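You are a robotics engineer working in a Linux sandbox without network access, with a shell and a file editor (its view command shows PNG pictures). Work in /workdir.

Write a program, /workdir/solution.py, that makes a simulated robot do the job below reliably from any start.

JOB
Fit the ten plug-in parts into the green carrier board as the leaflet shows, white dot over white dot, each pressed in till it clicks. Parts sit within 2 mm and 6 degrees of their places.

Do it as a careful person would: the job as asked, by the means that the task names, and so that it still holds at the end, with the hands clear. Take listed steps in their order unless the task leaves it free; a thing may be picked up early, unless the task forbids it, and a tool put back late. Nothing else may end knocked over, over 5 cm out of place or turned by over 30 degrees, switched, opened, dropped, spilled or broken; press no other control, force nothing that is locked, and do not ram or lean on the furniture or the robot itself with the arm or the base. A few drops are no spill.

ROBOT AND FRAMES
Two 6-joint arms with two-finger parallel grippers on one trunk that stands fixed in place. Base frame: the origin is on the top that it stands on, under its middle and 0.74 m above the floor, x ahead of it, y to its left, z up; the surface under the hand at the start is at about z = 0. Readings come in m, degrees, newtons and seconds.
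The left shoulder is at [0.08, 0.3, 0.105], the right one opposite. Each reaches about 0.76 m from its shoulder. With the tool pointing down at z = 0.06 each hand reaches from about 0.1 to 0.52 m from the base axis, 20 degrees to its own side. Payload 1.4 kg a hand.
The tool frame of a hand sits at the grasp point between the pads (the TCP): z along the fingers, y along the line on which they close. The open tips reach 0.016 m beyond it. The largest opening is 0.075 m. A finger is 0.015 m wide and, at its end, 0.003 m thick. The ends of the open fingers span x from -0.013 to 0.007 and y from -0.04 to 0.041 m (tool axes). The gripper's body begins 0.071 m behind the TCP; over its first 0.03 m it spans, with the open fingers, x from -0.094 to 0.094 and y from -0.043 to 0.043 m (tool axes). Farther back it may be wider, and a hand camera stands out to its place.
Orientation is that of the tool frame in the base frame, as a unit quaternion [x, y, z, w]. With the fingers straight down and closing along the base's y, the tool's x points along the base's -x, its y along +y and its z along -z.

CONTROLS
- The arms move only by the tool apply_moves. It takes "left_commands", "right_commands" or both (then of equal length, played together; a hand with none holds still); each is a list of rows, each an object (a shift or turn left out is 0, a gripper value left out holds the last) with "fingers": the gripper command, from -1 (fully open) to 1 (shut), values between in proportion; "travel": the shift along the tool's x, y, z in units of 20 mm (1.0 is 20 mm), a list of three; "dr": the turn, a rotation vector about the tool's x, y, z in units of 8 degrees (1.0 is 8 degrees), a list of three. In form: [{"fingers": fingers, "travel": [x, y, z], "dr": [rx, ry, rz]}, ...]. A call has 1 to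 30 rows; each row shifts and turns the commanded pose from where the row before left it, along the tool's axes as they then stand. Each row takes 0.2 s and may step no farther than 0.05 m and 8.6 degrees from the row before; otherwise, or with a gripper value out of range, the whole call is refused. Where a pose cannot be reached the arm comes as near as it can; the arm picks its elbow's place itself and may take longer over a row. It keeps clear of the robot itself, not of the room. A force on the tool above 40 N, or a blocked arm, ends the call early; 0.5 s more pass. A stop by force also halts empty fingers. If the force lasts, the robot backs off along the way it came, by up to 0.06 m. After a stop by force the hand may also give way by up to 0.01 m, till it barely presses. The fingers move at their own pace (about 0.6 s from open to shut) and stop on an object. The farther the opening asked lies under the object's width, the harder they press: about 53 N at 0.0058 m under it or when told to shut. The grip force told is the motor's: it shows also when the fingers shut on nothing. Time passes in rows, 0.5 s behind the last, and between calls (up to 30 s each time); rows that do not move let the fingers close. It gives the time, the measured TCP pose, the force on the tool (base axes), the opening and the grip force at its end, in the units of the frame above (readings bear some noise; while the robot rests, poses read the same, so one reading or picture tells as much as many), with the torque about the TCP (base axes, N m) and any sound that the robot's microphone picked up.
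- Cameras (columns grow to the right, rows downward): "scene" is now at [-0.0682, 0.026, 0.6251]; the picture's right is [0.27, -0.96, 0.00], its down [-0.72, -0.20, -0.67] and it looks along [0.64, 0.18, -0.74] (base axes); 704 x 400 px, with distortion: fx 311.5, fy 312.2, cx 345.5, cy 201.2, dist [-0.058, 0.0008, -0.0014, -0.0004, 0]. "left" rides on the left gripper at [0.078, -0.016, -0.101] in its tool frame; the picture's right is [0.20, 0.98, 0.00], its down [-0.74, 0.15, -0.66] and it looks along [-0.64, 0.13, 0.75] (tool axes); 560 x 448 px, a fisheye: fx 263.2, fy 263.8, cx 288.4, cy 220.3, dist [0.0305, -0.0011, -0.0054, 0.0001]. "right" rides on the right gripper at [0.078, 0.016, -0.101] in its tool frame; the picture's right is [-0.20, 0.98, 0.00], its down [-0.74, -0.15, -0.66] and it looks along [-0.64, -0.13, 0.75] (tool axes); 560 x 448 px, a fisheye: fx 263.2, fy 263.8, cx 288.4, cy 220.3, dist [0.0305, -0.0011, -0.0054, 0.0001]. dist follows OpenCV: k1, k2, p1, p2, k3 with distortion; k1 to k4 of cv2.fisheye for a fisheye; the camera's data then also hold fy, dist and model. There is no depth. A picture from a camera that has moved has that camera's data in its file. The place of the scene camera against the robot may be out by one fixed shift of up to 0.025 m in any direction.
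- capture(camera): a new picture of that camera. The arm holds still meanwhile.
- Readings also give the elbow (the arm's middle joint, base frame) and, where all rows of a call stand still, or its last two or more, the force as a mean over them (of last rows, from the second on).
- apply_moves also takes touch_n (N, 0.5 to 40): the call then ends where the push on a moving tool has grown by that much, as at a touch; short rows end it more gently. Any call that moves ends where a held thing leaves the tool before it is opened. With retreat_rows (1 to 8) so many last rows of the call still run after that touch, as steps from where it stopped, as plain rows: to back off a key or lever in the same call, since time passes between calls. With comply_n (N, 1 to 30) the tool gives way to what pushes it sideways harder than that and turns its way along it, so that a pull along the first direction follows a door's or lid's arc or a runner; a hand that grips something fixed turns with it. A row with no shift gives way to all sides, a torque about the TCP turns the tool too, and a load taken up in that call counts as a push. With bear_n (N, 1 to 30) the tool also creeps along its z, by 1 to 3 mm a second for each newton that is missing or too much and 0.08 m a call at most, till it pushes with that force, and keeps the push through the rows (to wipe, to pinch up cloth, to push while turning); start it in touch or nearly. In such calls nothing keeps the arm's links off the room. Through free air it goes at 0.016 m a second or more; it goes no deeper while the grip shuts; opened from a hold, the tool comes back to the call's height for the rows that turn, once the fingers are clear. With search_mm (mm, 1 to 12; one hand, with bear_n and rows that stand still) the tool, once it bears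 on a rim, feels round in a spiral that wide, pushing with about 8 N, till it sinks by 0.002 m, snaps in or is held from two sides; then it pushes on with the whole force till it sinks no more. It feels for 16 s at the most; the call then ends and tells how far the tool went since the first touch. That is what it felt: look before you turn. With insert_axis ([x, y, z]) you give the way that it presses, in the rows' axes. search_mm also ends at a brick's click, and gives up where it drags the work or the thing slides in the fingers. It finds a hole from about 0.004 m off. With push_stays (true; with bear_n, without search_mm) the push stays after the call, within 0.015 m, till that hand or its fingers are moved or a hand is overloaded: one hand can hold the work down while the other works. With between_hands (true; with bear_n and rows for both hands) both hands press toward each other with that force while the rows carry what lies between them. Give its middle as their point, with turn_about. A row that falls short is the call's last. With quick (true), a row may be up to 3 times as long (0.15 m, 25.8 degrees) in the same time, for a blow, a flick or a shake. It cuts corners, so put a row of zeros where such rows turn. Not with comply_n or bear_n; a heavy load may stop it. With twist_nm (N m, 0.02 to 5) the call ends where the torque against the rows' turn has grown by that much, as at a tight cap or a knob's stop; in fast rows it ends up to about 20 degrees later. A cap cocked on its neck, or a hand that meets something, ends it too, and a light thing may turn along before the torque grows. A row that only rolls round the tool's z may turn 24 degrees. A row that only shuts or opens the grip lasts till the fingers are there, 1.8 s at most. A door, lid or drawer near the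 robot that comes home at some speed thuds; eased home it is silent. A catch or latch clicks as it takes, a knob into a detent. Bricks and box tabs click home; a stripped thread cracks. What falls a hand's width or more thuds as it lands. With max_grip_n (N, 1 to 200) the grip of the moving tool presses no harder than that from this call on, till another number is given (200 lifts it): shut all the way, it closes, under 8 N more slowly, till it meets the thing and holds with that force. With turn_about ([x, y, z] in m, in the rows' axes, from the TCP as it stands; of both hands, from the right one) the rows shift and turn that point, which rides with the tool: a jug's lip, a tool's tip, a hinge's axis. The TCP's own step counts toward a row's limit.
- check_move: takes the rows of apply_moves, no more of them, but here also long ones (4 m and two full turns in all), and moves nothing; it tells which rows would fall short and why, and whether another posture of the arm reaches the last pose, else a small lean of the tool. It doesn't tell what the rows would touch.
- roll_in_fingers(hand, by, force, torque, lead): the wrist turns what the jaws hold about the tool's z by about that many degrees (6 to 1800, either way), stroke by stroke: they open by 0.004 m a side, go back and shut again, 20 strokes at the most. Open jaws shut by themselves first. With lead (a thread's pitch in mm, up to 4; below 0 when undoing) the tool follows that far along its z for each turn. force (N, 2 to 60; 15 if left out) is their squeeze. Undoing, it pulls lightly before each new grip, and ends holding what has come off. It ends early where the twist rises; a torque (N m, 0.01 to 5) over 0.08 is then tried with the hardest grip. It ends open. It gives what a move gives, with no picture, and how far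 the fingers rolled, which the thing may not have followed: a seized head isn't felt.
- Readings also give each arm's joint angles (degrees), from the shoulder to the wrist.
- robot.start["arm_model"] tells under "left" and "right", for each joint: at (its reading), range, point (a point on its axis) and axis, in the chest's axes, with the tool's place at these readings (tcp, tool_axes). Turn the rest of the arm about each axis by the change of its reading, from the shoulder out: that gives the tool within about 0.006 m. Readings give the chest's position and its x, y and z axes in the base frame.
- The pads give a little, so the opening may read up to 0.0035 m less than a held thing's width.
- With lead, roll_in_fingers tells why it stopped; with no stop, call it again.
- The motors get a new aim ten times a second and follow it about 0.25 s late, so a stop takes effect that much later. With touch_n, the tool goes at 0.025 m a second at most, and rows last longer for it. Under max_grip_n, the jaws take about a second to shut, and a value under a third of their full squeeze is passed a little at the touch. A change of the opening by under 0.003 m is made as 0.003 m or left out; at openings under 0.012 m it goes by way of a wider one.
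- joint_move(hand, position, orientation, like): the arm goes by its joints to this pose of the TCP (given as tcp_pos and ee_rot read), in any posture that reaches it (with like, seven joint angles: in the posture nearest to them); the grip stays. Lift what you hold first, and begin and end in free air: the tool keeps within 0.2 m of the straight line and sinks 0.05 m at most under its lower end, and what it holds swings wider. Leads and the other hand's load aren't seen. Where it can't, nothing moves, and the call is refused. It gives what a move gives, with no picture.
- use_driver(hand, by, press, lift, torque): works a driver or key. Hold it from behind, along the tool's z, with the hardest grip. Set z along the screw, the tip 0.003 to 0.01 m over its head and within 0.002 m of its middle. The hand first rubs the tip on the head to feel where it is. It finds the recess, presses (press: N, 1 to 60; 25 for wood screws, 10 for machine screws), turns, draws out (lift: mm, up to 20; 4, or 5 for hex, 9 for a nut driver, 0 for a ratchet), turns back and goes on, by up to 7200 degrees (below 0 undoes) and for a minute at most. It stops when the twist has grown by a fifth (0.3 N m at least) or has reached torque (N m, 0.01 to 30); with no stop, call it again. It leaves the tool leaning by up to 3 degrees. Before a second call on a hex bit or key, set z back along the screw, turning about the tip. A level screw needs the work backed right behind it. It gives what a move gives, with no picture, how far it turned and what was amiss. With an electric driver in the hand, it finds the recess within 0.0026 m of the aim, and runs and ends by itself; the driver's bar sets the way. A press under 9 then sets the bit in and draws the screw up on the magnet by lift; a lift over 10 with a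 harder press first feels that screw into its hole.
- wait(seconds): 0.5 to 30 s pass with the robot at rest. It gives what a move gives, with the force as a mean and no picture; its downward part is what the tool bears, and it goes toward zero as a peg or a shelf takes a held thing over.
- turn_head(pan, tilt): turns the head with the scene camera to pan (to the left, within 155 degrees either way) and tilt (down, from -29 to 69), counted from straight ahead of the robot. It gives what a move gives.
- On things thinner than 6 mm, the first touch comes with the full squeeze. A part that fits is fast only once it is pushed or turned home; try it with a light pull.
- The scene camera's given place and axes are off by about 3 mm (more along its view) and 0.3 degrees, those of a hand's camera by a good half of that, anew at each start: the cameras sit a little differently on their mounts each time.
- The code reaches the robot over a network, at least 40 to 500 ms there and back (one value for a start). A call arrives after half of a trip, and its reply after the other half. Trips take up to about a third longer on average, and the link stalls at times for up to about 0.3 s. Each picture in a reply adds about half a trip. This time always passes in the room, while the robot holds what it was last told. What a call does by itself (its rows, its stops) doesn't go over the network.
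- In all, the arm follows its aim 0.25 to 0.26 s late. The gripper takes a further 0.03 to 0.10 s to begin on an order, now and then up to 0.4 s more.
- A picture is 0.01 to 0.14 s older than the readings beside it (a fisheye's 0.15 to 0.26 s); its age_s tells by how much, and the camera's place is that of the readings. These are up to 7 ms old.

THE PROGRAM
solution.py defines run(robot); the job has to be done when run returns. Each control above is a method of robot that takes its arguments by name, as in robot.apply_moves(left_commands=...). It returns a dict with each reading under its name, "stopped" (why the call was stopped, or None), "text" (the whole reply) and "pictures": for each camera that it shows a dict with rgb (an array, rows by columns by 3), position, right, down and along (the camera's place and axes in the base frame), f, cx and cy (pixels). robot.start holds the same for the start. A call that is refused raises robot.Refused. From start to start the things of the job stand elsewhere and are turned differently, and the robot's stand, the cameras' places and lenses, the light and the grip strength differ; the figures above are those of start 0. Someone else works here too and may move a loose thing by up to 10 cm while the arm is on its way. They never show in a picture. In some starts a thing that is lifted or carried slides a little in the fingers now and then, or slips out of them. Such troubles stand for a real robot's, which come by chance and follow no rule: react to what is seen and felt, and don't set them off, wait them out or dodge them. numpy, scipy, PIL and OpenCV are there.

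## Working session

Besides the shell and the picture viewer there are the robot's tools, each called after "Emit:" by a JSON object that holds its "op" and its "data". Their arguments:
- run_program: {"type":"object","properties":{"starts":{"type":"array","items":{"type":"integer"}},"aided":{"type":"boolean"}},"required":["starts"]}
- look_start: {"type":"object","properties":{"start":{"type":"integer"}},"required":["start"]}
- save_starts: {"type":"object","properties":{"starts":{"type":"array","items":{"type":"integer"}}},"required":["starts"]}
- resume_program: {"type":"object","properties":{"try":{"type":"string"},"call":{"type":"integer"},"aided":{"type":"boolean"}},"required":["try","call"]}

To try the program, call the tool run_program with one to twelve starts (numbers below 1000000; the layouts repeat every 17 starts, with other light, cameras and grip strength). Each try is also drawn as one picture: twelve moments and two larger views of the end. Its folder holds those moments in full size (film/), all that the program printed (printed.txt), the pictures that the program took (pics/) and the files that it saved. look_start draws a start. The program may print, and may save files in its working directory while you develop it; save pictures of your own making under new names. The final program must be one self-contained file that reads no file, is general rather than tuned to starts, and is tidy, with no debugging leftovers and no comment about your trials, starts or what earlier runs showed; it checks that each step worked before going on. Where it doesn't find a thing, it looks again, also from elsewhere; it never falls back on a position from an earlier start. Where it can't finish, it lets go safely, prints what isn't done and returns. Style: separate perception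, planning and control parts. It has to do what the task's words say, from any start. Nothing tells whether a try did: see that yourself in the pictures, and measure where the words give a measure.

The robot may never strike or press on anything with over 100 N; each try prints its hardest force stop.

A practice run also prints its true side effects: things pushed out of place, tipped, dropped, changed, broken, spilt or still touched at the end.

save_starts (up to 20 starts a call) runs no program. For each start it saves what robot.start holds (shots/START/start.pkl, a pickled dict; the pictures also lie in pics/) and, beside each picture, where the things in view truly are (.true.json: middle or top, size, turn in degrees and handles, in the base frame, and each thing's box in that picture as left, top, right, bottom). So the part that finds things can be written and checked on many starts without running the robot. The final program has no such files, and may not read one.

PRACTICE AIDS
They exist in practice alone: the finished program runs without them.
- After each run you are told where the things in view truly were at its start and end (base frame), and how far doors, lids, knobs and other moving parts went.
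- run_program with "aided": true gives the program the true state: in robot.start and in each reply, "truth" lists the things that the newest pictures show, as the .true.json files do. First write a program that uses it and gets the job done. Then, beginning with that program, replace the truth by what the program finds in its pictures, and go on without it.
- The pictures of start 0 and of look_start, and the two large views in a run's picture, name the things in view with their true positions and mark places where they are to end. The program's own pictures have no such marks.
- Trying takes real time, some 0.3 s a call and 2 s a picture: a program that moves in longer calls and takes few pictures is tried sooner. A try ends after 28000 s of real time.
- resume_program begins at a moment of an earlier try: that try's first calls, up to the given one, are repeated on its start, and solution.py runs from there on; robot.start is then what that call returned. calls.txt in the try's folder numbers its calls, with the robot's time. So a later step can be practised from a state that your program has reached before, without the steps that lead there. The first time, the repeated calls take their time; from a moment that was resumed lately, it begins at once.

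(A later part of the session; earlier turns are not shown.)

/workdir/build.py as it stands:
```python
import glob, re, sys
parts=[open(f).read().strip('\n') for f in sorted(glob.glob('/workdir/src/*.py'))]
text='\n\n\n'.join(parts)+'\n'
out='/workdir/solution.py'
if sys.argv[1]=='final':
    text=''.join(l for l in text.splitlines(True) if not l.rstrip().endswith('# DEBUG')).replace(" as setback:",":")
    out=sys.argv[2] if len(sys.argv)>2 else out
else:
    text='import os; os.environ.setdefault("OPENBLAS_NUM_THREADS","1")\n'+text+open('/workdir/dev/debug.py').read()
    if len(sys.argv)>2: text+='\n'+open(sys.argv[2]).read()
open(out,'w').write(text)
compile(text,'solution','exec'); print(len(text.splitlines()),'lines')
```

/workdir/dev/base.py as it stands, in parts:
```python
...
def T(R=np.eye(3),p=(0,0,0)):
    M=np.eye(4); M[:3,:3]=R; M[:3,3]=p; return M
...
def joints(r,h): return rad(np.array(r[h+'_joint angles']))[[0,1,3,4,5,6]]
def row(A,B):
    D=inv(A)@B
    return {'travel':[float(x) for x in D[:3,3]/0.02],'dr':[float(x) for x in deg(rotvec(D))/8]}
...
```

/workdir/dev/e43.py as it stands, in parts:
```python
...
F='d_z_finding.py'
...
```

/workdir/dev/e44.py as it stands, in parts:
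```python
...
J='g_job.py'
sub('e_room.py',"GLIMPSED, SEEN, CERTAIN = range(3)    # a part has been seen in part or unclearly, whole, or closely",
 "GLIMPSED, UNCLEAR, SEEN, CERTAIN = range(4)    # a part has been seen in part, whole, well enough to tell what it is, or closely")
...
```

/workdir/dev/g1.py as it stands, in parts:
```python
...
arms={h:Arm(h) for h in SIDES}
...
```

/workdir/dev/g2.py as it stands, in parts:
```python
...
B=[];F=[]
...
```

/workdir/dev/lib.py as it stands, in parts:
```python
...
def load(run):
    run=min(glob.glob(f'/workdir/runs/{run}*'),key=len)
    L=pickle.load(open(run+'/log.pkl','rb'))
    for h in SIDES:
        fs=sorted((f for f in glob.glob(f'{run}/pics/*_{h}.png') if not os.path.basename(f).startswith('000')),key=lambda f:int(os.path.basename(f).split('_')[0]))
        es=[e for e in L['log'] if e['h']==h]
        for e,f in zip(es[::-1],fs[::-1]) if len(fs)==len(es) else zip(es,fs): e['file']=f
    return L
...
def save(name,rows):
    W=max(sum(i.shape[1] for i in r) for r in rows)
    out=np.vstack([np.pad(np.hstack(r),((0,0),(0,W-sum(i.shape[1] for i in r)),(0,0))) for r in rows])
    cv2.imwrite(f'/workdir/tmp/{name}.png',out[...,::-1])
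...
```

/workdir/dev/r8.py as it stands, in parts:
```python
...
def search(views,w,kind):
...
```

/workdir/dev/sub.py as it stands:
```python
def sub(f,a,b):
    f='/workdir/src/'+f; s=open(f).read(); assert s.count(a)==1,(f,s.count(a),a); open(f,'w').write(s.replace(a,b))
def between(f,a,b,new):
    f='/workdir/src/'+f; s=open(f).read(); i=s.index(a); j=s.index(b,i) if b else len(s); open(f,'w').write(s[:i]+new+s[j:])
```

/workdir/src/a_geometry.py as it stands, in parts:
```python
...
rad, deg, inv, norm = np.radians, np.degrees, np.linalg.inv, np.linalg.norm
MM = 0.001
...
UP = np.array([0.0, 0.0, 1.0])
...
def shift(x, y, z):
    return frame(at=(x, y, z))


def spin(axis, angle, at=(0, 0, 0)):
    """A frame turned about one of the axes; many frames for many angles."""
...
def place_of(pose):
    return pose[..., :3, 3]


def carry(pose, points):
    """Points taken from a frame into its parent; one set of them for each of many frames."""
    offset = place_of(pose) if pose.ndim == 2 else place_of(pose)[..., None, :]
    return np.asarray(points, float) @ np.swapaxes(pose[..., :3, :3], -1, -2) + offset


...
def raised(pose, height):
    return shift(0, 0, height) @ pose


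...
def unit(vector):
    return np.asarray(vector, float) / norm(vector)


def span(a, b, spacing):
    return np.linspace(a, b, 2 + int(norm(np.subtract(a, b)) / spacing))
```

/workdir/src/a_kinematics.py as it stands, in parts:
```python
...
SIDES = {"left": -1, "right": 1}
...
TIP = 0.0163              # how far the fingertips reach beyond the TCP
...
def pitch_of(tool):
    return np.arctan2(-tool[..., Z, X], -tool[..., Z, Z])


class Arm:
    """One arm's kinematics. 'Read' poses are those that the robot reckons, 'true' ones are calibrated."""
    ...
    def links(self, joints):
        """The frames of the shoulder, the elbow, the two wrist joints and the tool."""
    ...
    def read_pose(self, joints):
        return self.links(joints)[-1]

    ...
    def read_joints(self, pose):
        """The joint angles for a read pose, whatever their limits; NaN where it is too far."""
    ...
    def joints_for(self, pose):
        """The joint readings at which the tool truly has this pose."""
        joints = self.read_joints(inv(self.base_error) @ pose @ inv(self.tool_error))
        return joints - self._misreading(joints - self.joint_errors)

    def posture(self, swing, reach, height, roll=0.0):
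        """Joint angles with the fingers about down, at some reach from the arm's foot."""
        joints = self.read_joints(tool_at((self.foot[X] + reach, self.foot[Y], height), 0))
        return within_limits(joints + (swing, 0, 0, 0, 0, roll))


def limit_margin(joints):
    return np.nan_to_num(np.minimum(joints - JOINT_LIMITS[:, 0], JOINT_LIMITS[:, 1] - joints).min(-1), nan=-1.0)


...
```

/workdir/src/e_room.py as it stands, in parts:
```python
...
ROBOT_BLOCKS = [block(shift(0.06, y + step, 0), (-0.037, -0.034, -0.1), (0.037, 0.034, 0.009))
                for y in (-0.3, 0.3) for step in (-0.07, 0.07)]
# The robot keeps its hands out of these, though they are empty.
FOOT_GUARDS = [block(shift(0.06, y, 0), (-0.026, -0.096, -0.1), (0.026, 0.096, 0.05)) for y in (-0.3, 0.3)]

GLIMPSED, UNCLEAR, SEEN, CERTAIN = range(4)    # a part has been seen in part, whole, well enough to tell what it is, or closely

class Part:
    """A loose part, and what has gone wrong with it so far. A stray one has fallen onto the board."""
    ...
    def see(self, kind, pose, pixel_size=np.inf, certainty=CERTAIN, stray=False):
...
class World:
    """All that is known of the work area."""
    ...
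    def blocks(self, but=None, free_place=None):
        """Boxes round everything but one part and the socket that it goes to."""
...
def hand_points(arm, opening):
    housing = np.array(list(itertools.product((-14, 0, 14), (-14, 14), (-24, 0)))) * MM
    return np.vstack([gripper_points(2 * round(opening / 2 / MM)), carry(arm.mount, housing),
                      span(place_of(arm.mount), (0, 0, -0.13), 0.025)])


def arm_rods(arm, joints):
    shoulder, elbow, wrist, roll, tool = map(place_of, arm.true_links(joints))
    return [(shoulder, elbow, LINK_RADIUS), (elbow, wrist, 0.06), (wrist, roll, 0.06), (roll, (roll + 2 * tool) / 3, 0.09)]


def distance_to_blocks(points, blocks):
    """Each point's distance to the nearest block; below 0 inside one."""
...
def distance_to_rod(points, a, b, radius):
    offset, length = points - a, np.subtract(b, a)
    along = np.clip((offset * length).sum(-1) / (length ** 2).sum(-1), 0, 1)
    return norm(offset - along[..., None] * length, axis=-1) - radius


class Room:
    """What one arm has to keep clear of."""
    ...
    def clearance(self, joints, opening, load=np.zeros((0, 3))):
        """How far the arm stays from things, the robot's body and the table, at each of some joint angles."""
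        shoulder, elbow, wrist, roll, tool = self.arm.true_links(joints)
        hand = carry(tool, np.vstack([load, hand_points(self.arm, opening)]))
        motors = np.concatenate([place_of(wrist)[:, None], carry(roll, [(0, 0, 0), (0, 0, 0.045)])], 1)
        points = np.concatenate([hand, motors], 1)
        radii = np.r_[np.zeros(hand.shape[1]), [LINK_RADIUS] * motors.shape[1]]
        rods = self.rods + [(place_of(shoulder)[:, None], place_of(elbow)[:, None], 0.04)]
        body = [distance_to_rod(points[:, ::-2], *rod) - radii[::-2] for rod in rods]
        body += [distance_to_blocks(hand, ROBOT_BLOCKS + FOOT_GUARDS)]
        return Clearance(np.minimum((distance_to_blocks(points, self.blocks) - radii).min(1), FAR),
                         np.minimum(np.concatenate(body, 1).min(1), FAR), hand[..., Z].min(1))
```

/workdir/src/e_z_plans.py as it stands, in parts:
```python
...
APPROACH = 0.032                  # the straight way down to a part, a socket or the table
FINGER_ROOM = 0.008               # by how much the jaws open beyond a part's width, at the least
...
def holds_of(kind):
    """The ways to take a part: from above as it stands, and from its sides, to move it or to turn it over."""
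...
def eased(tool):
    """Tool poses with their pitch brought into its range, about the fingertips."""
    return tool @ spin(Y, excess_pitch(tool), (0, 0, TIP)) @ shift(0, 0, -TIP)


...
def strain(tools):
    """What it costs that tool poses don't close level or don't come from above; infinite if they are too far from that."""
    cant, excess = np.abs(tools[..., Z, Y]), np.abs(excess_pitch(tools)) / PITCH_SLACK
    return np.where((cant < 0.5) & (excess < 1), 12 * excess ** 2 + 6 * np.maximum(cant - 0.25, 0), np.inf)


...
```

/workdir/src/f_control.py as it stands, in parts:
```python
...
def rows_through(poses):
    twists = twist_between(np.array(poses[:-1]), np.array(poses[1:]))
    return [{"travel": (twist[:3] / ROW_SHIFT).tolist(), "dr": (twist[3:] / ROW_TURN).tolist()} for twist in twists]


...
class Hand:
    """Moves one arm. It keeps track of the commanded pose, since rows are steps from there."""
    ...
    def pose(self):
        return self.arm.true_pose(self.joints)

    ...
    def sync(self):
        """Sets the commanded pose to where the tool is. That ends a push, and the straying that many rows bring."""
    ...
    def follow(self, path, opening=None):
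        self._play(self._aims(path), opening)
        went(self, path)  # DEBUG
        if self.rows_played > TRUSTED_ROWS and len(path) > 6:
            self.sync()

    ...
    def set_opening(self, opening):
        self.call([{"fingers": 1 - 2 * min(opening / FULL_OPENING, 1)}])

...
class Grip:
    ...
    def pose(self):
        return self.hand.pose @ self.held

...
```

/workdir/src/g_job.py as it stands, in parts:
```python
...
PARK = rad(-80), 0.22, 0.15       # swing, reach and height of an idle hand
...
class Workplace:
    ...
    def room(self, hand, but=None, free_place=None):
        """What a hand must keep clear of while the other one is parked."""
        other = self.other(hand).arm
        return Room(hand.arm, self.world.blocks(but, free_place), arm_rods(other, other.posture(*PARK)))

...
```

```bash
cd /workdir/dev && cat > g3.py <<'EOF'
from g2 import *
def frames(S): 
    L=[np.zeros((len(S),4,4)) for _ in range(5)]
    for i,s in enumerate(S):
        for k,f in enumerate(arms[s[0]].links(s[2])): L[k][i]=f
    return L,np.array([s[1] for s in S]),np.array([arms[s[0]].side for s in S])
LB,LF=frames(B),frames(F[::2])
def box(p,c,h):
    o=np.abs(p-c)-h; return norm(np.maximum(o,0),axis=-1)+np.minimum(o.max(-1),0)
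def cyl(p,x,y,r,top):
    o=np.stack([np.hypot(p[...,0]-x,p[...,1]-y)-r,p[...,2]-top],-1); return norm(np.maximum(o,0),axis=-1)+np.minimum(o.max(-1),0)
P0=dict(fx=26,fy=96,fz=50,fr=45,fh=100,tx=-30,tr=60,th=60,m0=-30,m1=-90,mr=40,ur=35,fore=45,wr=45,rr=45,
  s0x=0,s0z=5,s0r=12,s0y=1,s1x=-10,s1z=-20,s1r=18,s1y=1,s2x=-30,s2z=-50,s2r=25,s2y=1,s3x=-70,s3z=-85,s3r=35,s4x=-44,s4z=-110,s4r=45,s5x=0,s5z=-85,s5r=35,cx=78,cz=-105,cr=25)
def dist(v,data,parts=False):
    p={k:x*MM for k,x in zip(P0,v)}; (sh,el,wr,ro,tool),op,side=data; n=len(op); pts=[];rs=[];names=[]
    def add(name,local,r): pts.append(np.einsum('nij,nj->ni',tool[:,:3,:3],np.broadcast_to(local,(n,3)))+tool[:,:3,3]); rs.append(r); names.append(name)
    for i in range(3):
        for s in (-1,1): add(f's{i}',np.stack([np.full(n,p[f's{i}x']),s*(op/2+p[f's{i}y']),np.full(n,p[f's{i}z'])],-1),p[f's{i}r'])
    for i in (3,4,5): add(f's{i}',np.array([p[f's{i}x'],0,p[f's{i}z']]),p[f's{i}r'])
    add('cam',np.stack([np.full(n,p['cx']),side*0.016,np.full(n,p['cz'])],-1),p['cr'])
    pts+= [place_of(wr),place_of(ro)]; rs+=[p['wr'],p['rr']]; names+=['wr','ro']; k=len(pts)
    for t in np.linspace(0,0.9,7): pts.append(place_of(el)*(1-t)+place_of(wr)*t); rs.append(p['fore']); names.append('fore')
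    Q=np.stack(pts,1); R=np.array(rs); A=Q.copy(); A[...,1]=np.abs(A[...,1])
    up=distance_to_rod(Q,place_of(sh)[:,None],place_of(el)[:,None],p['ur']); up[:,k-2:]=1
    d=np.stack([box(A,(0.06,0.3,0),np.array([p['fx'],p['fy'],p['fz']])),cyl(A,0.06,0.3,p['fr'],p['fh']),cyl(A,p['tx'],0,p['tr'],p['th']),
        distance_to_rod(Q,(p['m0'],0,0.05),(p['m1'],0,0.6),p['mr']),up],-1)-R[:,None]
    if parts: return [(names[i//5],['box','foot','trunk','mast','upper'][i%5]) for i in d.reshape(n,-1).argmin(1)]
    return -0.002*np.log(np.exp(-np.clip(d,-0.1,1)/0.002).sum((1,2)))
if __name__=='__main__':
    v0=np.array(list(P0.values()),float)
    f=lambda v: np.r_[(dist(v,LB)+0.001)/0.003,np.minimum(dist(v,LF),0)/0.003,(v-v0)/25]
    r=least_squares(f,v0,loss='soft_l1',max_nfev=40,diff_step=None,x_scale=10)
    print({k:round(x) for k,x in zip(P0,r.x)}); d=dist(r.x,LB)
    print(np.percentile(d,[1,5,25,50,75,95,99])*1000,np.percentile(dist(r.x,LF),[0,0.3,1,3])*1000); pa=dist(r.x,LB,True); print(Counter(pa).most_common(20))
    for i in np.argsort(-d)[:14]:
        h,op,q,rows=B[i]; t=arms[h].read_pose(q); print(h,op,(place_of(t)*1000).round(),deg(q).round(),round(d[i]*1000),pa[i],(place_of(LB[0][2][i])*1000).round(),(place_of(LB[0][1][i])*1000).round())
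EOF
time python g3.py
```

```text
{'fx': 8, 'fy': 79, 'fz': 48, 'fr': 4, 'fh': 99, 'tx': -9, 'tr': 30, 'th': 36, 'm0': 17, 'm1': -239, 'mr': -4, 'ur': 15, 'fore': 63, 'wr': 112, 'rr': 45, 's0x': -5, 's0z': -1, 's0r': 42, 's0y': 0, 's1x': -3, 's1z': -55, 's1r': 46, 's1y': 12, 's2x': -71, 's2z': -61, 's2r': 52, 's2y': 7, 's3x': -61, 's3z': -86, 's3r': 72, 's4x': -44, 's4z': -110, 's4r': 45, 's5x': -21, 's5z': -82, 's5r': 73, 'cx': 84, 'cz': -115, 'cr': 45}
[-12.308  -7.5    -2.81   -0.582   1.977   6.443  10.789] [-14.901  -6.82   -4.047  -0.695]
[(('s0', 'box'), 82), (('cam', 'mast'), 72), (('s2', 'mast'), 60), (('cam', 'upper'), 55), (('s5', 'upper'), 54), (('s0', 'trunk'), 43), (('s1', 'upper'), 37), (('s1', 'box'), 36), (('wr', 'mast'), 30), (('s2', 'box'), 22), (('s1', 'mast'), 20), (('s2', 'trunk'), 13), (('s5', 'box'), 12), (('cam', 'box'), 11), (('cam', 'trunk'), 10), (('s5', 'mast'), 10), (('s1', 'trunk'), 9), (('s3', 'mast'), 8), (('s3', 'trunk'), 4), (('s3', 'upper'), 3)]
right 0.0 [158. -94.  40.] [ 97.  -4. 140.  45. 122. -67.] 17 ('wr', 'mast') [ 34. -86. 233.] [  60. -297.  368.]
left 0.04 [162. 110.  25.] [ 96.  -2. 142.  44. 122. -62.] 17 ('wr', 'mast') [ 38.  87. 218.] [ 59. 288. 369.]
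right 0.04 [154. -88.  40.] [ 97.  -3. 139.  49. 120. -81.] 14 ('wr', 'mast') [ 32. -83. 236.] [  59. -295.  369.]
right 0.0 [ 94. -62.  60.] [101.  -5. 128.  56. 131.  74.] 13 ('wr', 'mast') [ 16. -71. 287.] [  61. -305.  368.]
left 0.0 [102.  68.  40.] [ 99.  -4. 131.  52. 131.  76.] 12 ('wr', 'mast') [ 23.  70. 267.] [ 60. 298. 368.]
right 0.04 [  74. -108.   40.] [ 99.  -3. 129.  66.  90. -89.] 12 ('wr', 'mast') [ 23. -64. 275.] [  59. -296.  369.]
right 0.04 [82. 74. 40.] [ 87.  16. 105.  39.  95.  15.] 11 ('cam', 'mast') [ 76.  34. 281.] [  64. -205.  358.]
right 0.04 [ 138. -214.   18.] [  45.  -17.  144.   70.   74. -109.] 11 ('s2', 'box') [ 183. -177.  257.] [  20. -340.  358.]
right 0.0 [106. -98.  40.] [ 98.  -2. 130.  65. 130.  95.] 10 ('wr', 'mast') [ 28. -62. 265.] [  59. -290.  369.]
right 0.04 [  98. -128.   25.] [101.  -4. 136.  66. 128. 103.] 10 ('wr', 'mast') [ 19. -81. 248.] [  60. -300.  368.]
left 0.04 [102. -73.  25.] [ 91.  35.  83.  74.  92. -98.] 10 ('s2', 'mast') [  53. -116.  260.] [ 57. 128. 321.]
right 0.0 [ 90. -87.  18.] [ 86.   2. 128.  50.  90. -19.] 10 ('s2', 'mast') [ 79. -44. 258.] [  62. -270.  369.]
left 0.0 [142. 170.  25.] [ 93.   3. 138.  60. 112. -43.] 10 ('wr', 'mast') [ 46.  67. 216.] [ 58. 267. 369.]
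right 0.04 [ 138. -198.   18.] [ 46. -29. 149.  62.  70. -99.] 9 ('s2', 'box') [ 153. -204.  263.] [ -15. -377.  336.]
real	0m22.872s
user	0m21.193s
sys	0m1.676s
```

```bash
cd /workdir/dev && cat > g4.py <<'EOF'
from g2 import *
def frames(S): 
    L=[np.zeros((len(S),4,4)) for _ in range(5)]
    for i,s in enumerate(S):
        for k,f in enumerate(arms[s[0]].links(s[2])): L[k][i]=f
    return L,np.array([s[1] for s in S]),np.array([arms[s[0]].side for s in S])
LB,LF=frames(B),frames(F[::2])
def box(p,c,h):
    o=np.abs(p-c)-h; return norm(np.maximum(o,0),axis=-1)+np.minimum(o.max(-1),0)
P0=dict(fy=96,fz=60,fr=45,fh=100,tx=-30,tr=60,th=40,m0=-30,mr=20,mh=300,ur=35,wr=45,rr=45,
  s0x=0,s0z=5,s0r=22,s0y=1,s1x=-10,s1z=-40,s1r=28,s1y=10,s2x=-60,s2z=-60,s2r=35,s2y=5,s3x=-60,s3z=-85,s3r=50,s5x=-10,s5z=-85,s5r=50,cx=78,cz=-105,cr=25)
def dist(v,data,parts=False):
    p={k:x*MM for k,x in zip(P0,v)}; (sh,el,wr,ro,tool),op,side=data; n=len(op); pts=[];rs=[];names=[]
    def add(name,local,r): pts.append(np.einsum('nij,nj->ni',tool[:,:3,:3],np.broadcast_to(local,(n,3)))+tool[:,:3,3]); rs.append(r); names.append(name)
    for i in range(3):
        for s in (-1,1): add(f's{i}',np.stack([np.full(n,p[f's{i}x']),s*(op/2+p[f's{i}y']),np.full(n,p[f's{i}z'])],-1),p[f's{i}r'])
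    for i in (3,5): add(f's{i}',np.array([p[f's{i}x'],0,p[f's{i}z']]),p[f's{i}r'])
    add('cam',np.stack([np.full(n,p['cx']),side*0.016,np.full(n,p['cz'])],-1),p['cr'])
    pts+= [place_of(wr),place_of(ro)]; rs+=[p['wr'],p['rr']]; names+=['wr','ro']; k=len(pts)
    Q=np.stack(pts,1); R=np.array(rs); A=Q.copy(); A[...,1]=np.abs(A[...,1])
    up=distance_to_rod(Q,place_of(sh)[:,None],place_of(el)[:,None],p['ur']); up[:,k-2:]=1
    d=np.stack([box(A,(0.06,0.3,0),np.array([0.03,p['fy'],p['fz']])),distance_to_rod(A,(0.06,0.3,0),(0.06,0.3,p['fh']),p['fr']),distance_to_rod(A,(p['tx'],0,-.1),(p['tx'],0,p['th']),p['tr']),
        distance_to_rod(Q,(p['m0'],0,0.0),(p['m0'],0,p['mh']),p['mr']),up],-1)-R[:,None]
    if parts: return [(names[i//5],['box','foot','trunk','mast','upper'][i%5]) for i in d.reshape(n,-1).argmin(1)]
    return -0.001*np.log(np.exp(-np.clip(d,-0.1,.5)/0.001).sum((1,2)))
if __name__=='__main__':
    v0=np.array(list(P0.values()),float)
    f=lambda v: np.r_[(dist(v,LB)+0.001)/0.003,np.minimum(dist(v,LF),0)/0.003,(v-v0)/25]
    r=least_squares(f,v0,loss='soft_l1',max_nfev=60,diff_step=None,x_scale=10)
    print({k:round(x) for k,x in zip(P0,r.x)}); d=dist(r.x,LB); np.save('../tmp/guard.npy',r.x)
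    print(np.percentile(d,[1,5,25,50,75,95,99])*1000,np.percentile(dist(r.x,LF),[0,0.3,1,3])*1000); pa=dist(r.x,LB,True)
    for k,c in Counter(pa).most_common(20): print(k,c,np.percentile([x for x,a in zip(d,pa) if a==k],[5,50,95])*1000)
EOF
time python g4.py
```

```text
{'fy': 99, 'fz': 57, 'fr': 33, 'fh': 100, 'tx': -10, 'tr': 54, 'th': 40, 'm0': -13, 'mr': 14, 'mh': 300, 'ur': 41, 'wr': 50, 'rr': 25, 's0x': -8, 's0z': -10, 's0r': 21, 's0y': -1, 's1x': -15, 's1z': -65, 's1r': 37, 's1y': -3, 's2x': -81, 's2z': -34, 's2r': 3, 's2y': 16, 's3x': -61, 's3z': -85, 's3r': 48, 's5x': -18, 's5z': -81, 's5r': 47, 'cx': 82, 'cz': -109, 'cr': 20}
[-13.093  -8.298  -3.071  -0.341   2.568   9.865  17.563] [-15.595  -7.61   -5.254  -1.549]
('s0', 'box') 98 [-7.691 -0.826  9.221]
('cam', 'upper') 55 [-8.683 -1.317  3.702]
('s0', 'trunk') 52 [-5.746 -0.002  7.242]
('s2', 'trunk') 48 [-5.441 -0.527  6.514]
('s1', 'upper') 48 [-4.56  -0.5    3.875]
('cam', 'mast') 46 [-10.487  -0.121   6.36 ]
('s5', 'upper') 45 [-5.976 -0.49   5.768]
('s1', 'box') 40 [-6.518  0.857 13.924]
('cam', 'trunk') 36 [-10.692   2.176   9.928]
('s3', 'trunk') 31 [-9.351  0.609 16.475]
('s1', 'trunk') 28 [-7.494 -2.818  1.397]
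('wr', 'mast') 23 [-21.636   1.857  20.27 ]
('cam', 'box') 11 [-2.435  2.007  7.79 ]
('s3', 'mast') 9 [-4.937  0.875  8.297]
('s2', 'box') 7 [-5.376 -1.358  1.212]
('s3', 'upper') 7 [-5.325 -2.233  1.006]
('s3', 'box') 6 [-10.207   1.977  10.621]
('s5', 'box') 4 [-6.929 -3.29   3.111]
('s5', 'mast') 2 [-7.716 -3.464  0.789]
('s2', 'mast') 1 [5.005 5.005 5.005]
real	0m16.618s
user	0m15.105s
sys	0m1.489s
```

```bash
cd /workdir/dev && cat > x_guard2.py <<'EOF'
def run(robot):
    hands = {n: Hand(robot, n) for n in SIDES}; out = []
    for hand in hands.values():
        hand.sync()
        back = hand.arm.posture(hand.joints[0], *PARK[1:], hand.joints[5])
        hand.follow([*span(hand.joints, back, rad(5))[1:], *span(back, hand.arm.posture(*PARK), rad(6))[1:]])
    for hand in hands.values():
        arm = hand.arm
        work = arm.posture(rad(45), 0.25, 0.15)
        hand.follow(span(hand.joints, work, rad(5))[1:]); hand.sync()
        for opening in (0.0, 0.03):
            hand.set_opening(opening); hand.sync()
            for yaw, pitch, z in itertools.product(range(0, 360, 30), (-35, -18, 0, 20, 40), (0.004, 0.036)):
                way = unit([-0.78, 0.62, 0])
                t0 = spin(Z, rad(yaw), np.array([0.106, 0.19, z]) - 0.03 * way) @ spin(Y, np.pi - rad(pitch)) @ shift(0, 0, -TIP)
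                poses = [shift(*0.002 * i * way) @ t0 for i in range(27)]
                qs = arm.read_joints(np.array(poses))
                if limit_margin(qs[:20]).min() < rad(1): continue
                hi = shift(0.02, -0.02, 0.02) @ t0; qh = arm.read_joints(hi)
                if limit_margin(qh) < rad(0): qh = qs[0]
                lead = [arm.read_pose(hand.joints + (qh - hand.joints) * s) for s in (0.5, 1)]
                try: text = robot.check_move(**{hand.name + '_commands': rows_through([hand.aim, *lead, *poses])})['text']
                except robot.Refused as e: text = 'REFUSED ' + str(e)
                out.append((hand.name, opening, np.array(poses), text, yaw, pitch, z))
        hand.follow(span(hand.joints, arm.posture(*PARK), rad(5))[1:]); hand.sync()
    pickle.dump(out, open('guard.pkl', 'wb'))
EOF
cd ..; python build.py dev dev/x_guard2.py
```

```text
2547 lines
```

Emit:
{"op": "run_program", "data": {"starts": [45], "aided": true}}

```text
start 45: the program ran to its end; ended at 68 s after 262 calls; force stops 0; side effects: none; picture: runs/036_start45/film.png
truly, at the start (base frame, m): motor driver module middle [0.16, 0.248, 0.011], turned 167.0 degrees; motor driver module middle [0.359, -0.07, 0.011], turned 149.0 degrees; regulator module middle [0.106, 0.19, 0.01], turned -162.0 degrees; processor module middle [0.274, -0.131, 0.007], turned 21.0 degrees; motion sensor module middle [0.258, 0.297, 0.009], turned -131.0 degrees; radio module middle [0.135, -0.16, 0.01], turned 26.0 degrees; power relay middle [0.368, 0.274, 0.009], turned -78.0 degrees; fuse cartridge middle [0.4, 0.342, 0.005], turned -34.0 degrees; round buzzer middle [0.353, -0.167, 0.009], turned -136.0 degrees; leaflet middle [0.529, 0.057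, 0.133], turned -95.0 degrees
truly, at the end (base frame, m): motor driver module middle [0.16, 0.248, 0.011], turned 167.0 degrees; motor driver module middle [0.154, 0.355, 0.011], turned 131.0 degrees; motor driver module middle [0.359, -0.07, 0.011], turned 149.0 degrees; regulator module middle [0.106, 0.19, 0.01], turned -162.0 degrees; processor module middle [0.274, -0.131, 0.007], turned 21.0 degrees; motion sensor module middle [0.258, 0.297, 0.009], turned -131.0 degrees; radio module middle [0.135, -0.16, 0.01], turned 26.0 degrees; power relay middle [0.368, 0.274, 0.009], turned -78.0 degrees; fuse cartridge middle [0.4, 0.342, 0.005], turned -34.0 degrees; round buzzer middle [0.353, -0.167, 0.009], turned -136.0 degrees
```

```bash
cd /workdir/dev && cat > g5.py <<'EOF'
from lib import *
G=pickle.load(open('/workdir/runs/036_start45/guard.pkl','rb')); T={}
for h,op,poses,text,yaw,pitch,z in G:
    m=re.search(r'fall short: row ([\d, ]+) \(row (\d+): ([^;]*); short by ([\d.]+) m and ([\d.]+)',text)
    T[h,op,pitch,yaw,z]='>22' if not m else ('' if 'body' in m.group(3) else 'j')+str(2*(int(m.group(2))-4)-30)
for h in SIDES:
  for op in (0,0.03):
    print(h,op,' '.join(f'{y:>8}' for y in range(0,360,30)))
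    for p in (-35,-18,0,20,40): print(f'{p:9}',' '.join(f"{T.get((h,op,p,y,0.004),'')}/{T.get((h,op,p,y,0.036),'')}".rjust(8) for y in range(0,360,30)))
EOF
python g5.py
```

```text
left 0        0       30       60       90      120      150      180      210      240      270      300      330
      -35   >22/14    16/14   -6/-10  -32/-34        /  -34/-34  -32/-32  -34/-34  -30/-16   >22/14   >22/12   >22/12
      -18    16/12     8/12  -12/-10  -34/-34        /  -34/-34  -32/-14     -4/8     6/12    -8/12    10/10    18/10
        0     4/10     0/10   -10/-6        /        /        /    -26/0      0/8     0/12  -32/-30  -32/-32    10/10
       20    -14/4     -4/8        /        /        /        /        /     0/10     -2/2  -32/-32  -34/-34    -10/2
       40        /        /        /        /        /        /        /        /    -6/-8  -34/-34  -34/-34  -34/-18
left 0.03        0       30       60       90      120      150      180      210      240      270      300      330
      -35     20/2     4/-2  -18/-10  -32/-34        /  -34/-34  -34/-32  -34/-34  -30/-16     16/2   >22/10   >22/12
      -18     10/2    -6/-2  -18/-14  -34/-34        /  -34/-34  -32/-28  -20/-10   -10/-2     -8/0     10/8    20/10
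        0     -4/0   -14/-4  -14/-12        /        /        /  -32/-14   -18/-8   -16/-4  -32/-30  -32/-32    10/10
       20   -24/-6   -22/-6        /        /        /        /        /   -14/-6   -18/-6  -32/-32  -34/-34    -10/2
       40        /        /        /        /        /        /        /        /   -14/-8  -34/-34  -34/-34  -34/-18
right 0        0       30       60       90      120      150      180      210      240      270      300      330
      -35        /        /        /        /        /        /     -32/     -6/6        /        /        /   >22/12
      -18        /        /        /        /        /        /     -32/        /        /        /        /    18/10
        0       4/        /        /        /        /        /     -26/        /        /        /        /    10/10
       20     -12/    -6/j8     2/12     -6/8     -8/6    -10/4      -8/        /        /        /        /        /
       40     -32/     -4/6   -32/12     6/12    10/12    10/12        /        /        /        /        /        /
right 0.03        0       30       60       90      120      150      180      210      240      270      300      330
      -35        /        /        /        /        /        /     -34/  -24/-12        /        /        /   >22/12
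      -18        /        /        /        /        /        /     -32/        /        /        /        /    18/10
        0      -4/        /        /        /        /        /     -32/        /        /        /        /    10/10
       20     -24/   -22/-8   -12/-4   -20/-6    -12/4     -8/4     -18/        /        /        /        /        /
       40     -32/  -24/-10   -32/-4     -4/0    10/10    10/10        /        /        /        /        /        /
```

```bash
cd /workdir/dev && sed -i "s#^G=.*#G=[g[:4] for s in ('035_start28','035_start45','036_start45') for g in pickle.load(open(f'/workdir/runs/{s}/guard.pkl','rb'))]#" g1.py && cat > g6.py <<'EOF'
from g2 import *
def frames(S): 
    L=[np.zeros((len(S),4,4)) for _ in range(5)]
    for i,s in enumerate(S):
        for k,f in enumerate(arms[s[0]].links(s[2])): L[k][i]=f
    return L,np.array([s[1] for s in S]),np.array([arms[s[0]].side for s in S])
LB,LF=frames(B),frames(F[::3])
P0=dict(fx=60,fy=70,fz=33,fr=40,cr_=35,ch=100,t0=-30,ty=20,tr=55,th=30,m0=-30,m1=-30,mr=30,ur=35,wr=45,rr=45,
  ax=0,ay=2,az=8,ar=10,bx=-25,by=10,bz=-50,br=25,gx0=-70,gx1=0,gz=-85,gr=45,cx=78,cz=-105,cr=25,hx=-70,hy=10,hz=-60,hr=20)
def dist(v,data,parts=False):
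    p={k:x*MM for k,x in zip(P0,v)}; (sh,el,wr,ro,tool),op,side=data; n=len(op); pts=[];rs=[];names=[]
    def add(name,local,r): pts.append(np.einsum('nij,nj->ni',tool[:,:3,:3],np.broadcast_to(local,(n,3)))+tool[:,:3,3]); rs.append(r); names.append(name)
    for t in np.linspace(0,1,7):
        x,y,z,r=[p['a'+k]*(1-t)+p['b'+k]*t for k in 'xyzr']
        for s in (-1,1): add('fin',np.stack([np.full(n,x),s*(op/2+y),np.full(n,z)],-1),r)
    for s in (-1,1): add('h',np.stack([np.full(n,p['hx']),s*(op/2+p['hy']),np.full(n,p['hz'])],-1),p['hr'])
    for x in np.linspace(p['gx0'],p['gx1'],4): add('body',np.array([x,0,p['gz']]),p['gr'])
    add('cam',np.stack([np.full(n,p['cx']),side*0.016,np.full(n,p['cz'])],-1),p['cr'])
    pts+= [place_of(wr),place_of(ro)]; rs+=[p['wr'],p['rr']]; names+=['wr','ro']; k=len(pts)
    Q=np.stack(pts,1); R=np.array(rs); A=Q.copy(); A[...,1]=np.abs(A[...,1])
    up=distance_to_rod(Q,place_of(sh)[:,None],place_of(el)[:,None],p['ur']); up[:,k-2:]=1
    d=np.stack([distance_to_rod(A,(p['fx'],0.3-p['fy'],p['fz']),(p['fx'],0.3,p['fz']),p['fr']),distance_to_rod(A,(0.06,0.3,0),(0.06,0.3,p['ch']),p['cr_']),distance_to_rod(A,(p['t0'],0,p['th']),(p['t0'],p['ty'],p['th']),p['tr']),
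        distance_to_rod(Q,(p['m0'],0,0.0),(p['m1'],0,0.5),p['mr']),up],-1)-R[:,None]
    if parts: return [(names[i//5],['box','foot','trunk','mast','upper'][i%5]) for i in d.reshape(n,-1).argmin(1)]
    return -0.0005*np.log(np.exp(-np.clip(d,-0.1,.3)/0.0005).sum((1,2)))
if __name__=='__main__':
    v0=np.array(list(P0.values()),float)
    f=lambda v: np.r_[(dist(v,LB)+0.001)/0.002,np.minimum(dist(v,LF),0)/0.002,(v-v0)/25]
    r=least_squares(f,v0,loss='soft_l1',max_nfev=60,diff_step=None,x_scale=10)
    print({k:round(x) for k,x in zip(P0,r.x)}); d=dist(r.x,LB); np.save('../tmp/guard.npy',r.x)
    print(np.percentile(d,[1,5,25,50,75,95,99])*1000,np.percentile(dist(r.x,LF),[0,0.3,1,3])*1000); pa=dist(r.x,LB,True)
    for k,c in Counter(pa).most_common(20): print(k,c,np.percentile([x for x,a in zip(d,pa) if a==k],[5,50,95])*1000)
EOF
time python g6.py
```

```text
{'fx': 64, 'fy': 75, 'fz': 40, 'fr': 37, 'cr_': 32, 'ch': 100, 't0': -10, 'ty': -2, 'tr': 58, 'th': 37, 'm0': 25, 'm1': -144, 'mr': 23, 'ur': 44, 'wr': 74, 'rr': 35, 'ax': -2, 'ay': 0, 'az': 15, 'ar': 7, 'bx': -12, 'by': 2, 'bz': -69, 'br': 29, 'gx0': -60, 'gx1': -19, 'gz': -81, 'gr': 44, 'cx': 83, 'cz': -108, 'cr': 17, 'hx': -70, 'hy': 10, 'hz': -39, 'hr': 11}
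[-12.39   -6.824  -2.855  -0.823   1.693   6.433  12.591] [-16.08   -7.575  -3.212  -0.765]
('fin', 'box') 250 [-4.354 -0.829  6.001]
('fin', 'trunk') 67 [-6.251 -1.772  2.688]
('body', 'upper') 65 [-6.154 -0.394  4.775]
('cam', 'upper') 63 [-8.738 -1.06   3.448]
('h', 'trunk') 52 [-6.515  0.311  5.579]
('cam', 'mast') 47 [-5.452 -1.477  2.167]
('fin', 'upper') 46 [-3.878 -0.678  2.9  ]
('body', 'trunk') 38 [-6.437 -0.501 17.513]
('cam', 'trunk') 35 [-11.068   1.883   8.3  ]
('h', 'box') 32 [-12.457  -1.926   6.829]
('wr', 'mast') 27 [-12.434   1.451  14.392]
('body', 'box') 16 [-3.543 -0.324  9.857]
('cam', 'box') 12 [-5.373  0.49   3.859]
('body', 'mast') 9 [-8.068 -0.281  2.524]
('h', 'mast') 6 [-1.673  2.815  5.697]
('fin', 'mast') 1 [0.436 0.436 0.436]
real	0m34.709s
user	0m30.980s
sys	0m3.683s
```

```bash
cd /workdir/dev && cat > g7.py <<'EOF'
from g2 import *
def pts(S):
    P=[];U=[]
    for s in S:
        h,op,q=s[:3]; sh,el,wr,ro,tool=arms[h].links(q)
        P.append(np.vstack([carry(tool,hand_points(arms[h],op)),place_of(wr),carry(ro,[(0,0,0),(0,0,0.045)])])); U.append([place_of(sh),place_of(el)])
    return np.array(P),np.array(U)
LB,LF=pts(B),pts(F[::4])
P0=dict(fy=75,fz=40,fr=40,t0=-10,tr=58,th=37,m0=0,m1=-60,mr=30,ur=35,wr=45)
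def dist(v,data,parts=False):
    p={k:x*MM for k,x in zip(P0,v)}; Q,U=data; A=Q.copy(); A[...,1]=np.abs(A[...,1]); R=np.zeros(Q.shape[1]); R[-3:]=p['wr']
    d=np.stack([distance_to_rod(A,(0.06,0.3-p['fy'],p['fz']),(0.06,0.3,p['fz']),p['fr']),norm(A-(p['t0'],0,p['th']),axis=-1)-p['tr'],
        distance_to_rod(Q,(p['m0'],0,0.0),(p['m1'],0,0.5),p['mr']),distance_to_rod(Q,U[:,:1],U[:,1:],p['ur'])],-1)-R[:,None]
    if parts: return [(np.searchsorted([32,90,len(R)-22,len(R)-3],i//4,'right'),['box','trunk','mast','upper'][i%4]) for i in d.reshape(len(Q),-1).argmin(1)]
    return d.min((1,2))
if __name__=='__main__':
    v0=np.array(list(P0.values()),float)
    f=lambda v: np.r_[(dist(v,LB)+0.001)/0.002,np.minimum(dist(v,LF),0)/0.002,(v-v0)/25]
    r=least_squares(f,v0,loss='soft_l1',max_nfev=25,x_scale=10)
    print({k:round(x) for k,x in zip(P0,r.x)}); d=dist(r.x,LB)
    print(np.percentile(d,[1,5,25,50,75,95,99])*1000,np.percentile(dist(r.x,LF),[0,0.3,1,3])*1000); pa=dist(r.x,LB,True)
    for k,c in Counter(pa).most_common(20): print(int(k[0]),k[1],c,np.percentile([x for x,a in zip(d,pa) if a==k],[5,50,95])*1000)
EOF
time python g7.py
```

```text
{'fy': 75, 'fz': 39, 'fr': 39, 't0': 2, 'tr': 50, 'th': 27, 'm0': 39, 'm1': -191, 'mr': 21, 'ur': 35, 'wr': 58}
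[-17.176 -10.484  -3.771  -0.536   2.597   9.029  23.369] [-15.144 -13.187  -6.844  -2.91 ]
2 box 131 [-8.261 -0.454  9.848]
1 box 93 [-6.876 -0.72   5.309]
0 box 85 [-2.471  0.314  3.484]
2 mast 75 [-7.236 -0.121  8.485]
2 upper 72 [-13.25   -0.835   9.807]
3 upper 72 [-17.207   2.014   8.137]
3 mast 69 [-7.082 -1.14   4.589]
2 trunk 48 [-13.144   0.008  11.32 ]
4 mast 23 [-10.937   0.8    28.4  ]
4 upper 22 [-17.328  -0.601   6.326]
0 trunk 21 [-3.521 -0.62   2.98 ]
3 trunk 17 [-12.969  -3.4     8.114]
3 box 14 [-13.958  -3.895  -1.286]
1 trunk 13 [-3.761  0.809  7.39 ]
0 mast 10 [-7.79  -3.887  1.082]
4 box 1 [-7.354 -7.354 -7.354]
real	0m16.002s
user	0m14.214s
sys	0m1.753s
```

```bash
cd /workdir/dev && cat > e4.py <<'EOF'
from sub import *
between('e_room.py','# The robot keeps its hands out of these','GLIMPSED, UNCLEAR','''# The robot keeps its hands out of these, going by its own readings.
FOOT_GUARDS = [((0.06, y - 0.075, 0.039), (0.06, y + 0.075, 0.039), 0.039) for y in (-0.3, 0.3)]

''')
sub('e_room.py','''        body += [distance_to_blocks(hand, ROBOT_BLOCKS + FOOT_GUARDS)]
''','''        read = carry(self.arm.read_pose(joints), shape[len(load):])
        body += [distance_to_blocks(hand, ROBOT_BLOCKS)] + [distance_to_rod(read, *rod) for rod in FOOT_GUARDS]
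''')
sub('e_room.py','''        hand = carry(tool, np.vstack([load, hand_points(self.arm, opening)]))
''','''        shape = np.vstack([load, hand_points(self.arm, opening)])
        hand = carry(tool, shape)
''')
EOF
python e4.py; cat > g8.py <<'EOF'
from lib import *
for run in ('034_start45','034_start62'):
    e=[x for x in load(run)['log'] if x['h']=='plan'][0]
    arms={h:Arm(h) for h in SIDES}
    for h,a in arms.items(): a.joint_errors,a.tool_error,a.mount,a.base_error=e['arms'][h]
    w=World(e['board'],e['leaflet']); w.seated=e['seated']
    for k,p,c,me,_ in e['loose']:
        w.loose.append(Part().see(k,p,0,c))
        if me: part=w.loose[-1]
    part.pose=spin(Z,rad(-162),(*part.pose[:2,3],0)) if run=='034_start62' else spin(Z,rad(-162),(0.102,0.194,0))
    print(run,part.middle)
    for h,a in arms.items():
        o=arms['left' if h=='right' else 'right']; room=Room(a,w.blocks(part,3),arm_rods(o,o.posture(*PARK)))
        for n,hold in enumerate(holds_of('regulator')):
            t=part.pose@hold.tool
            if np.isinf(strain(t)): continue
            t=eased(t); across=unit(np.cross(t[:3,Y],UP)); row=[]
            for s in (0,-0.007,0.007):
                tt=shift(*across*s)@t
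                q=a.joints_for(np.array([tt,raised(tt,APPROACH),tt@shift(0,0,-APPROACH)]))
                if limit_margin(q[0])<rad(2): continue
                row.append((room.clearance(np.nan_to_num(q),hold.width+FINGER_ROOM).robot*1000).round().astype(int).tolist()+deg(limit_margin(q)).round().astype(int).tolist())
            if row and max(r[0] for r in row)>0: print(' ',h,n,round(hold.width*1000),round(deg(pitch_of(t))),row)
EOF
python g8.py
```

```text
Traceback (most recent call last):
  File "/workdir/dev/g8.py", line 3, in <module>
    e=[x for x in load(run)['log'] if x['h']=='plan'][0]
      ~~~~~~~~~~~~~~~~~~~~~~~~~~~~~~~~~~~~~~~~~~~~~~~^^^
IndexError: list index out of range
```

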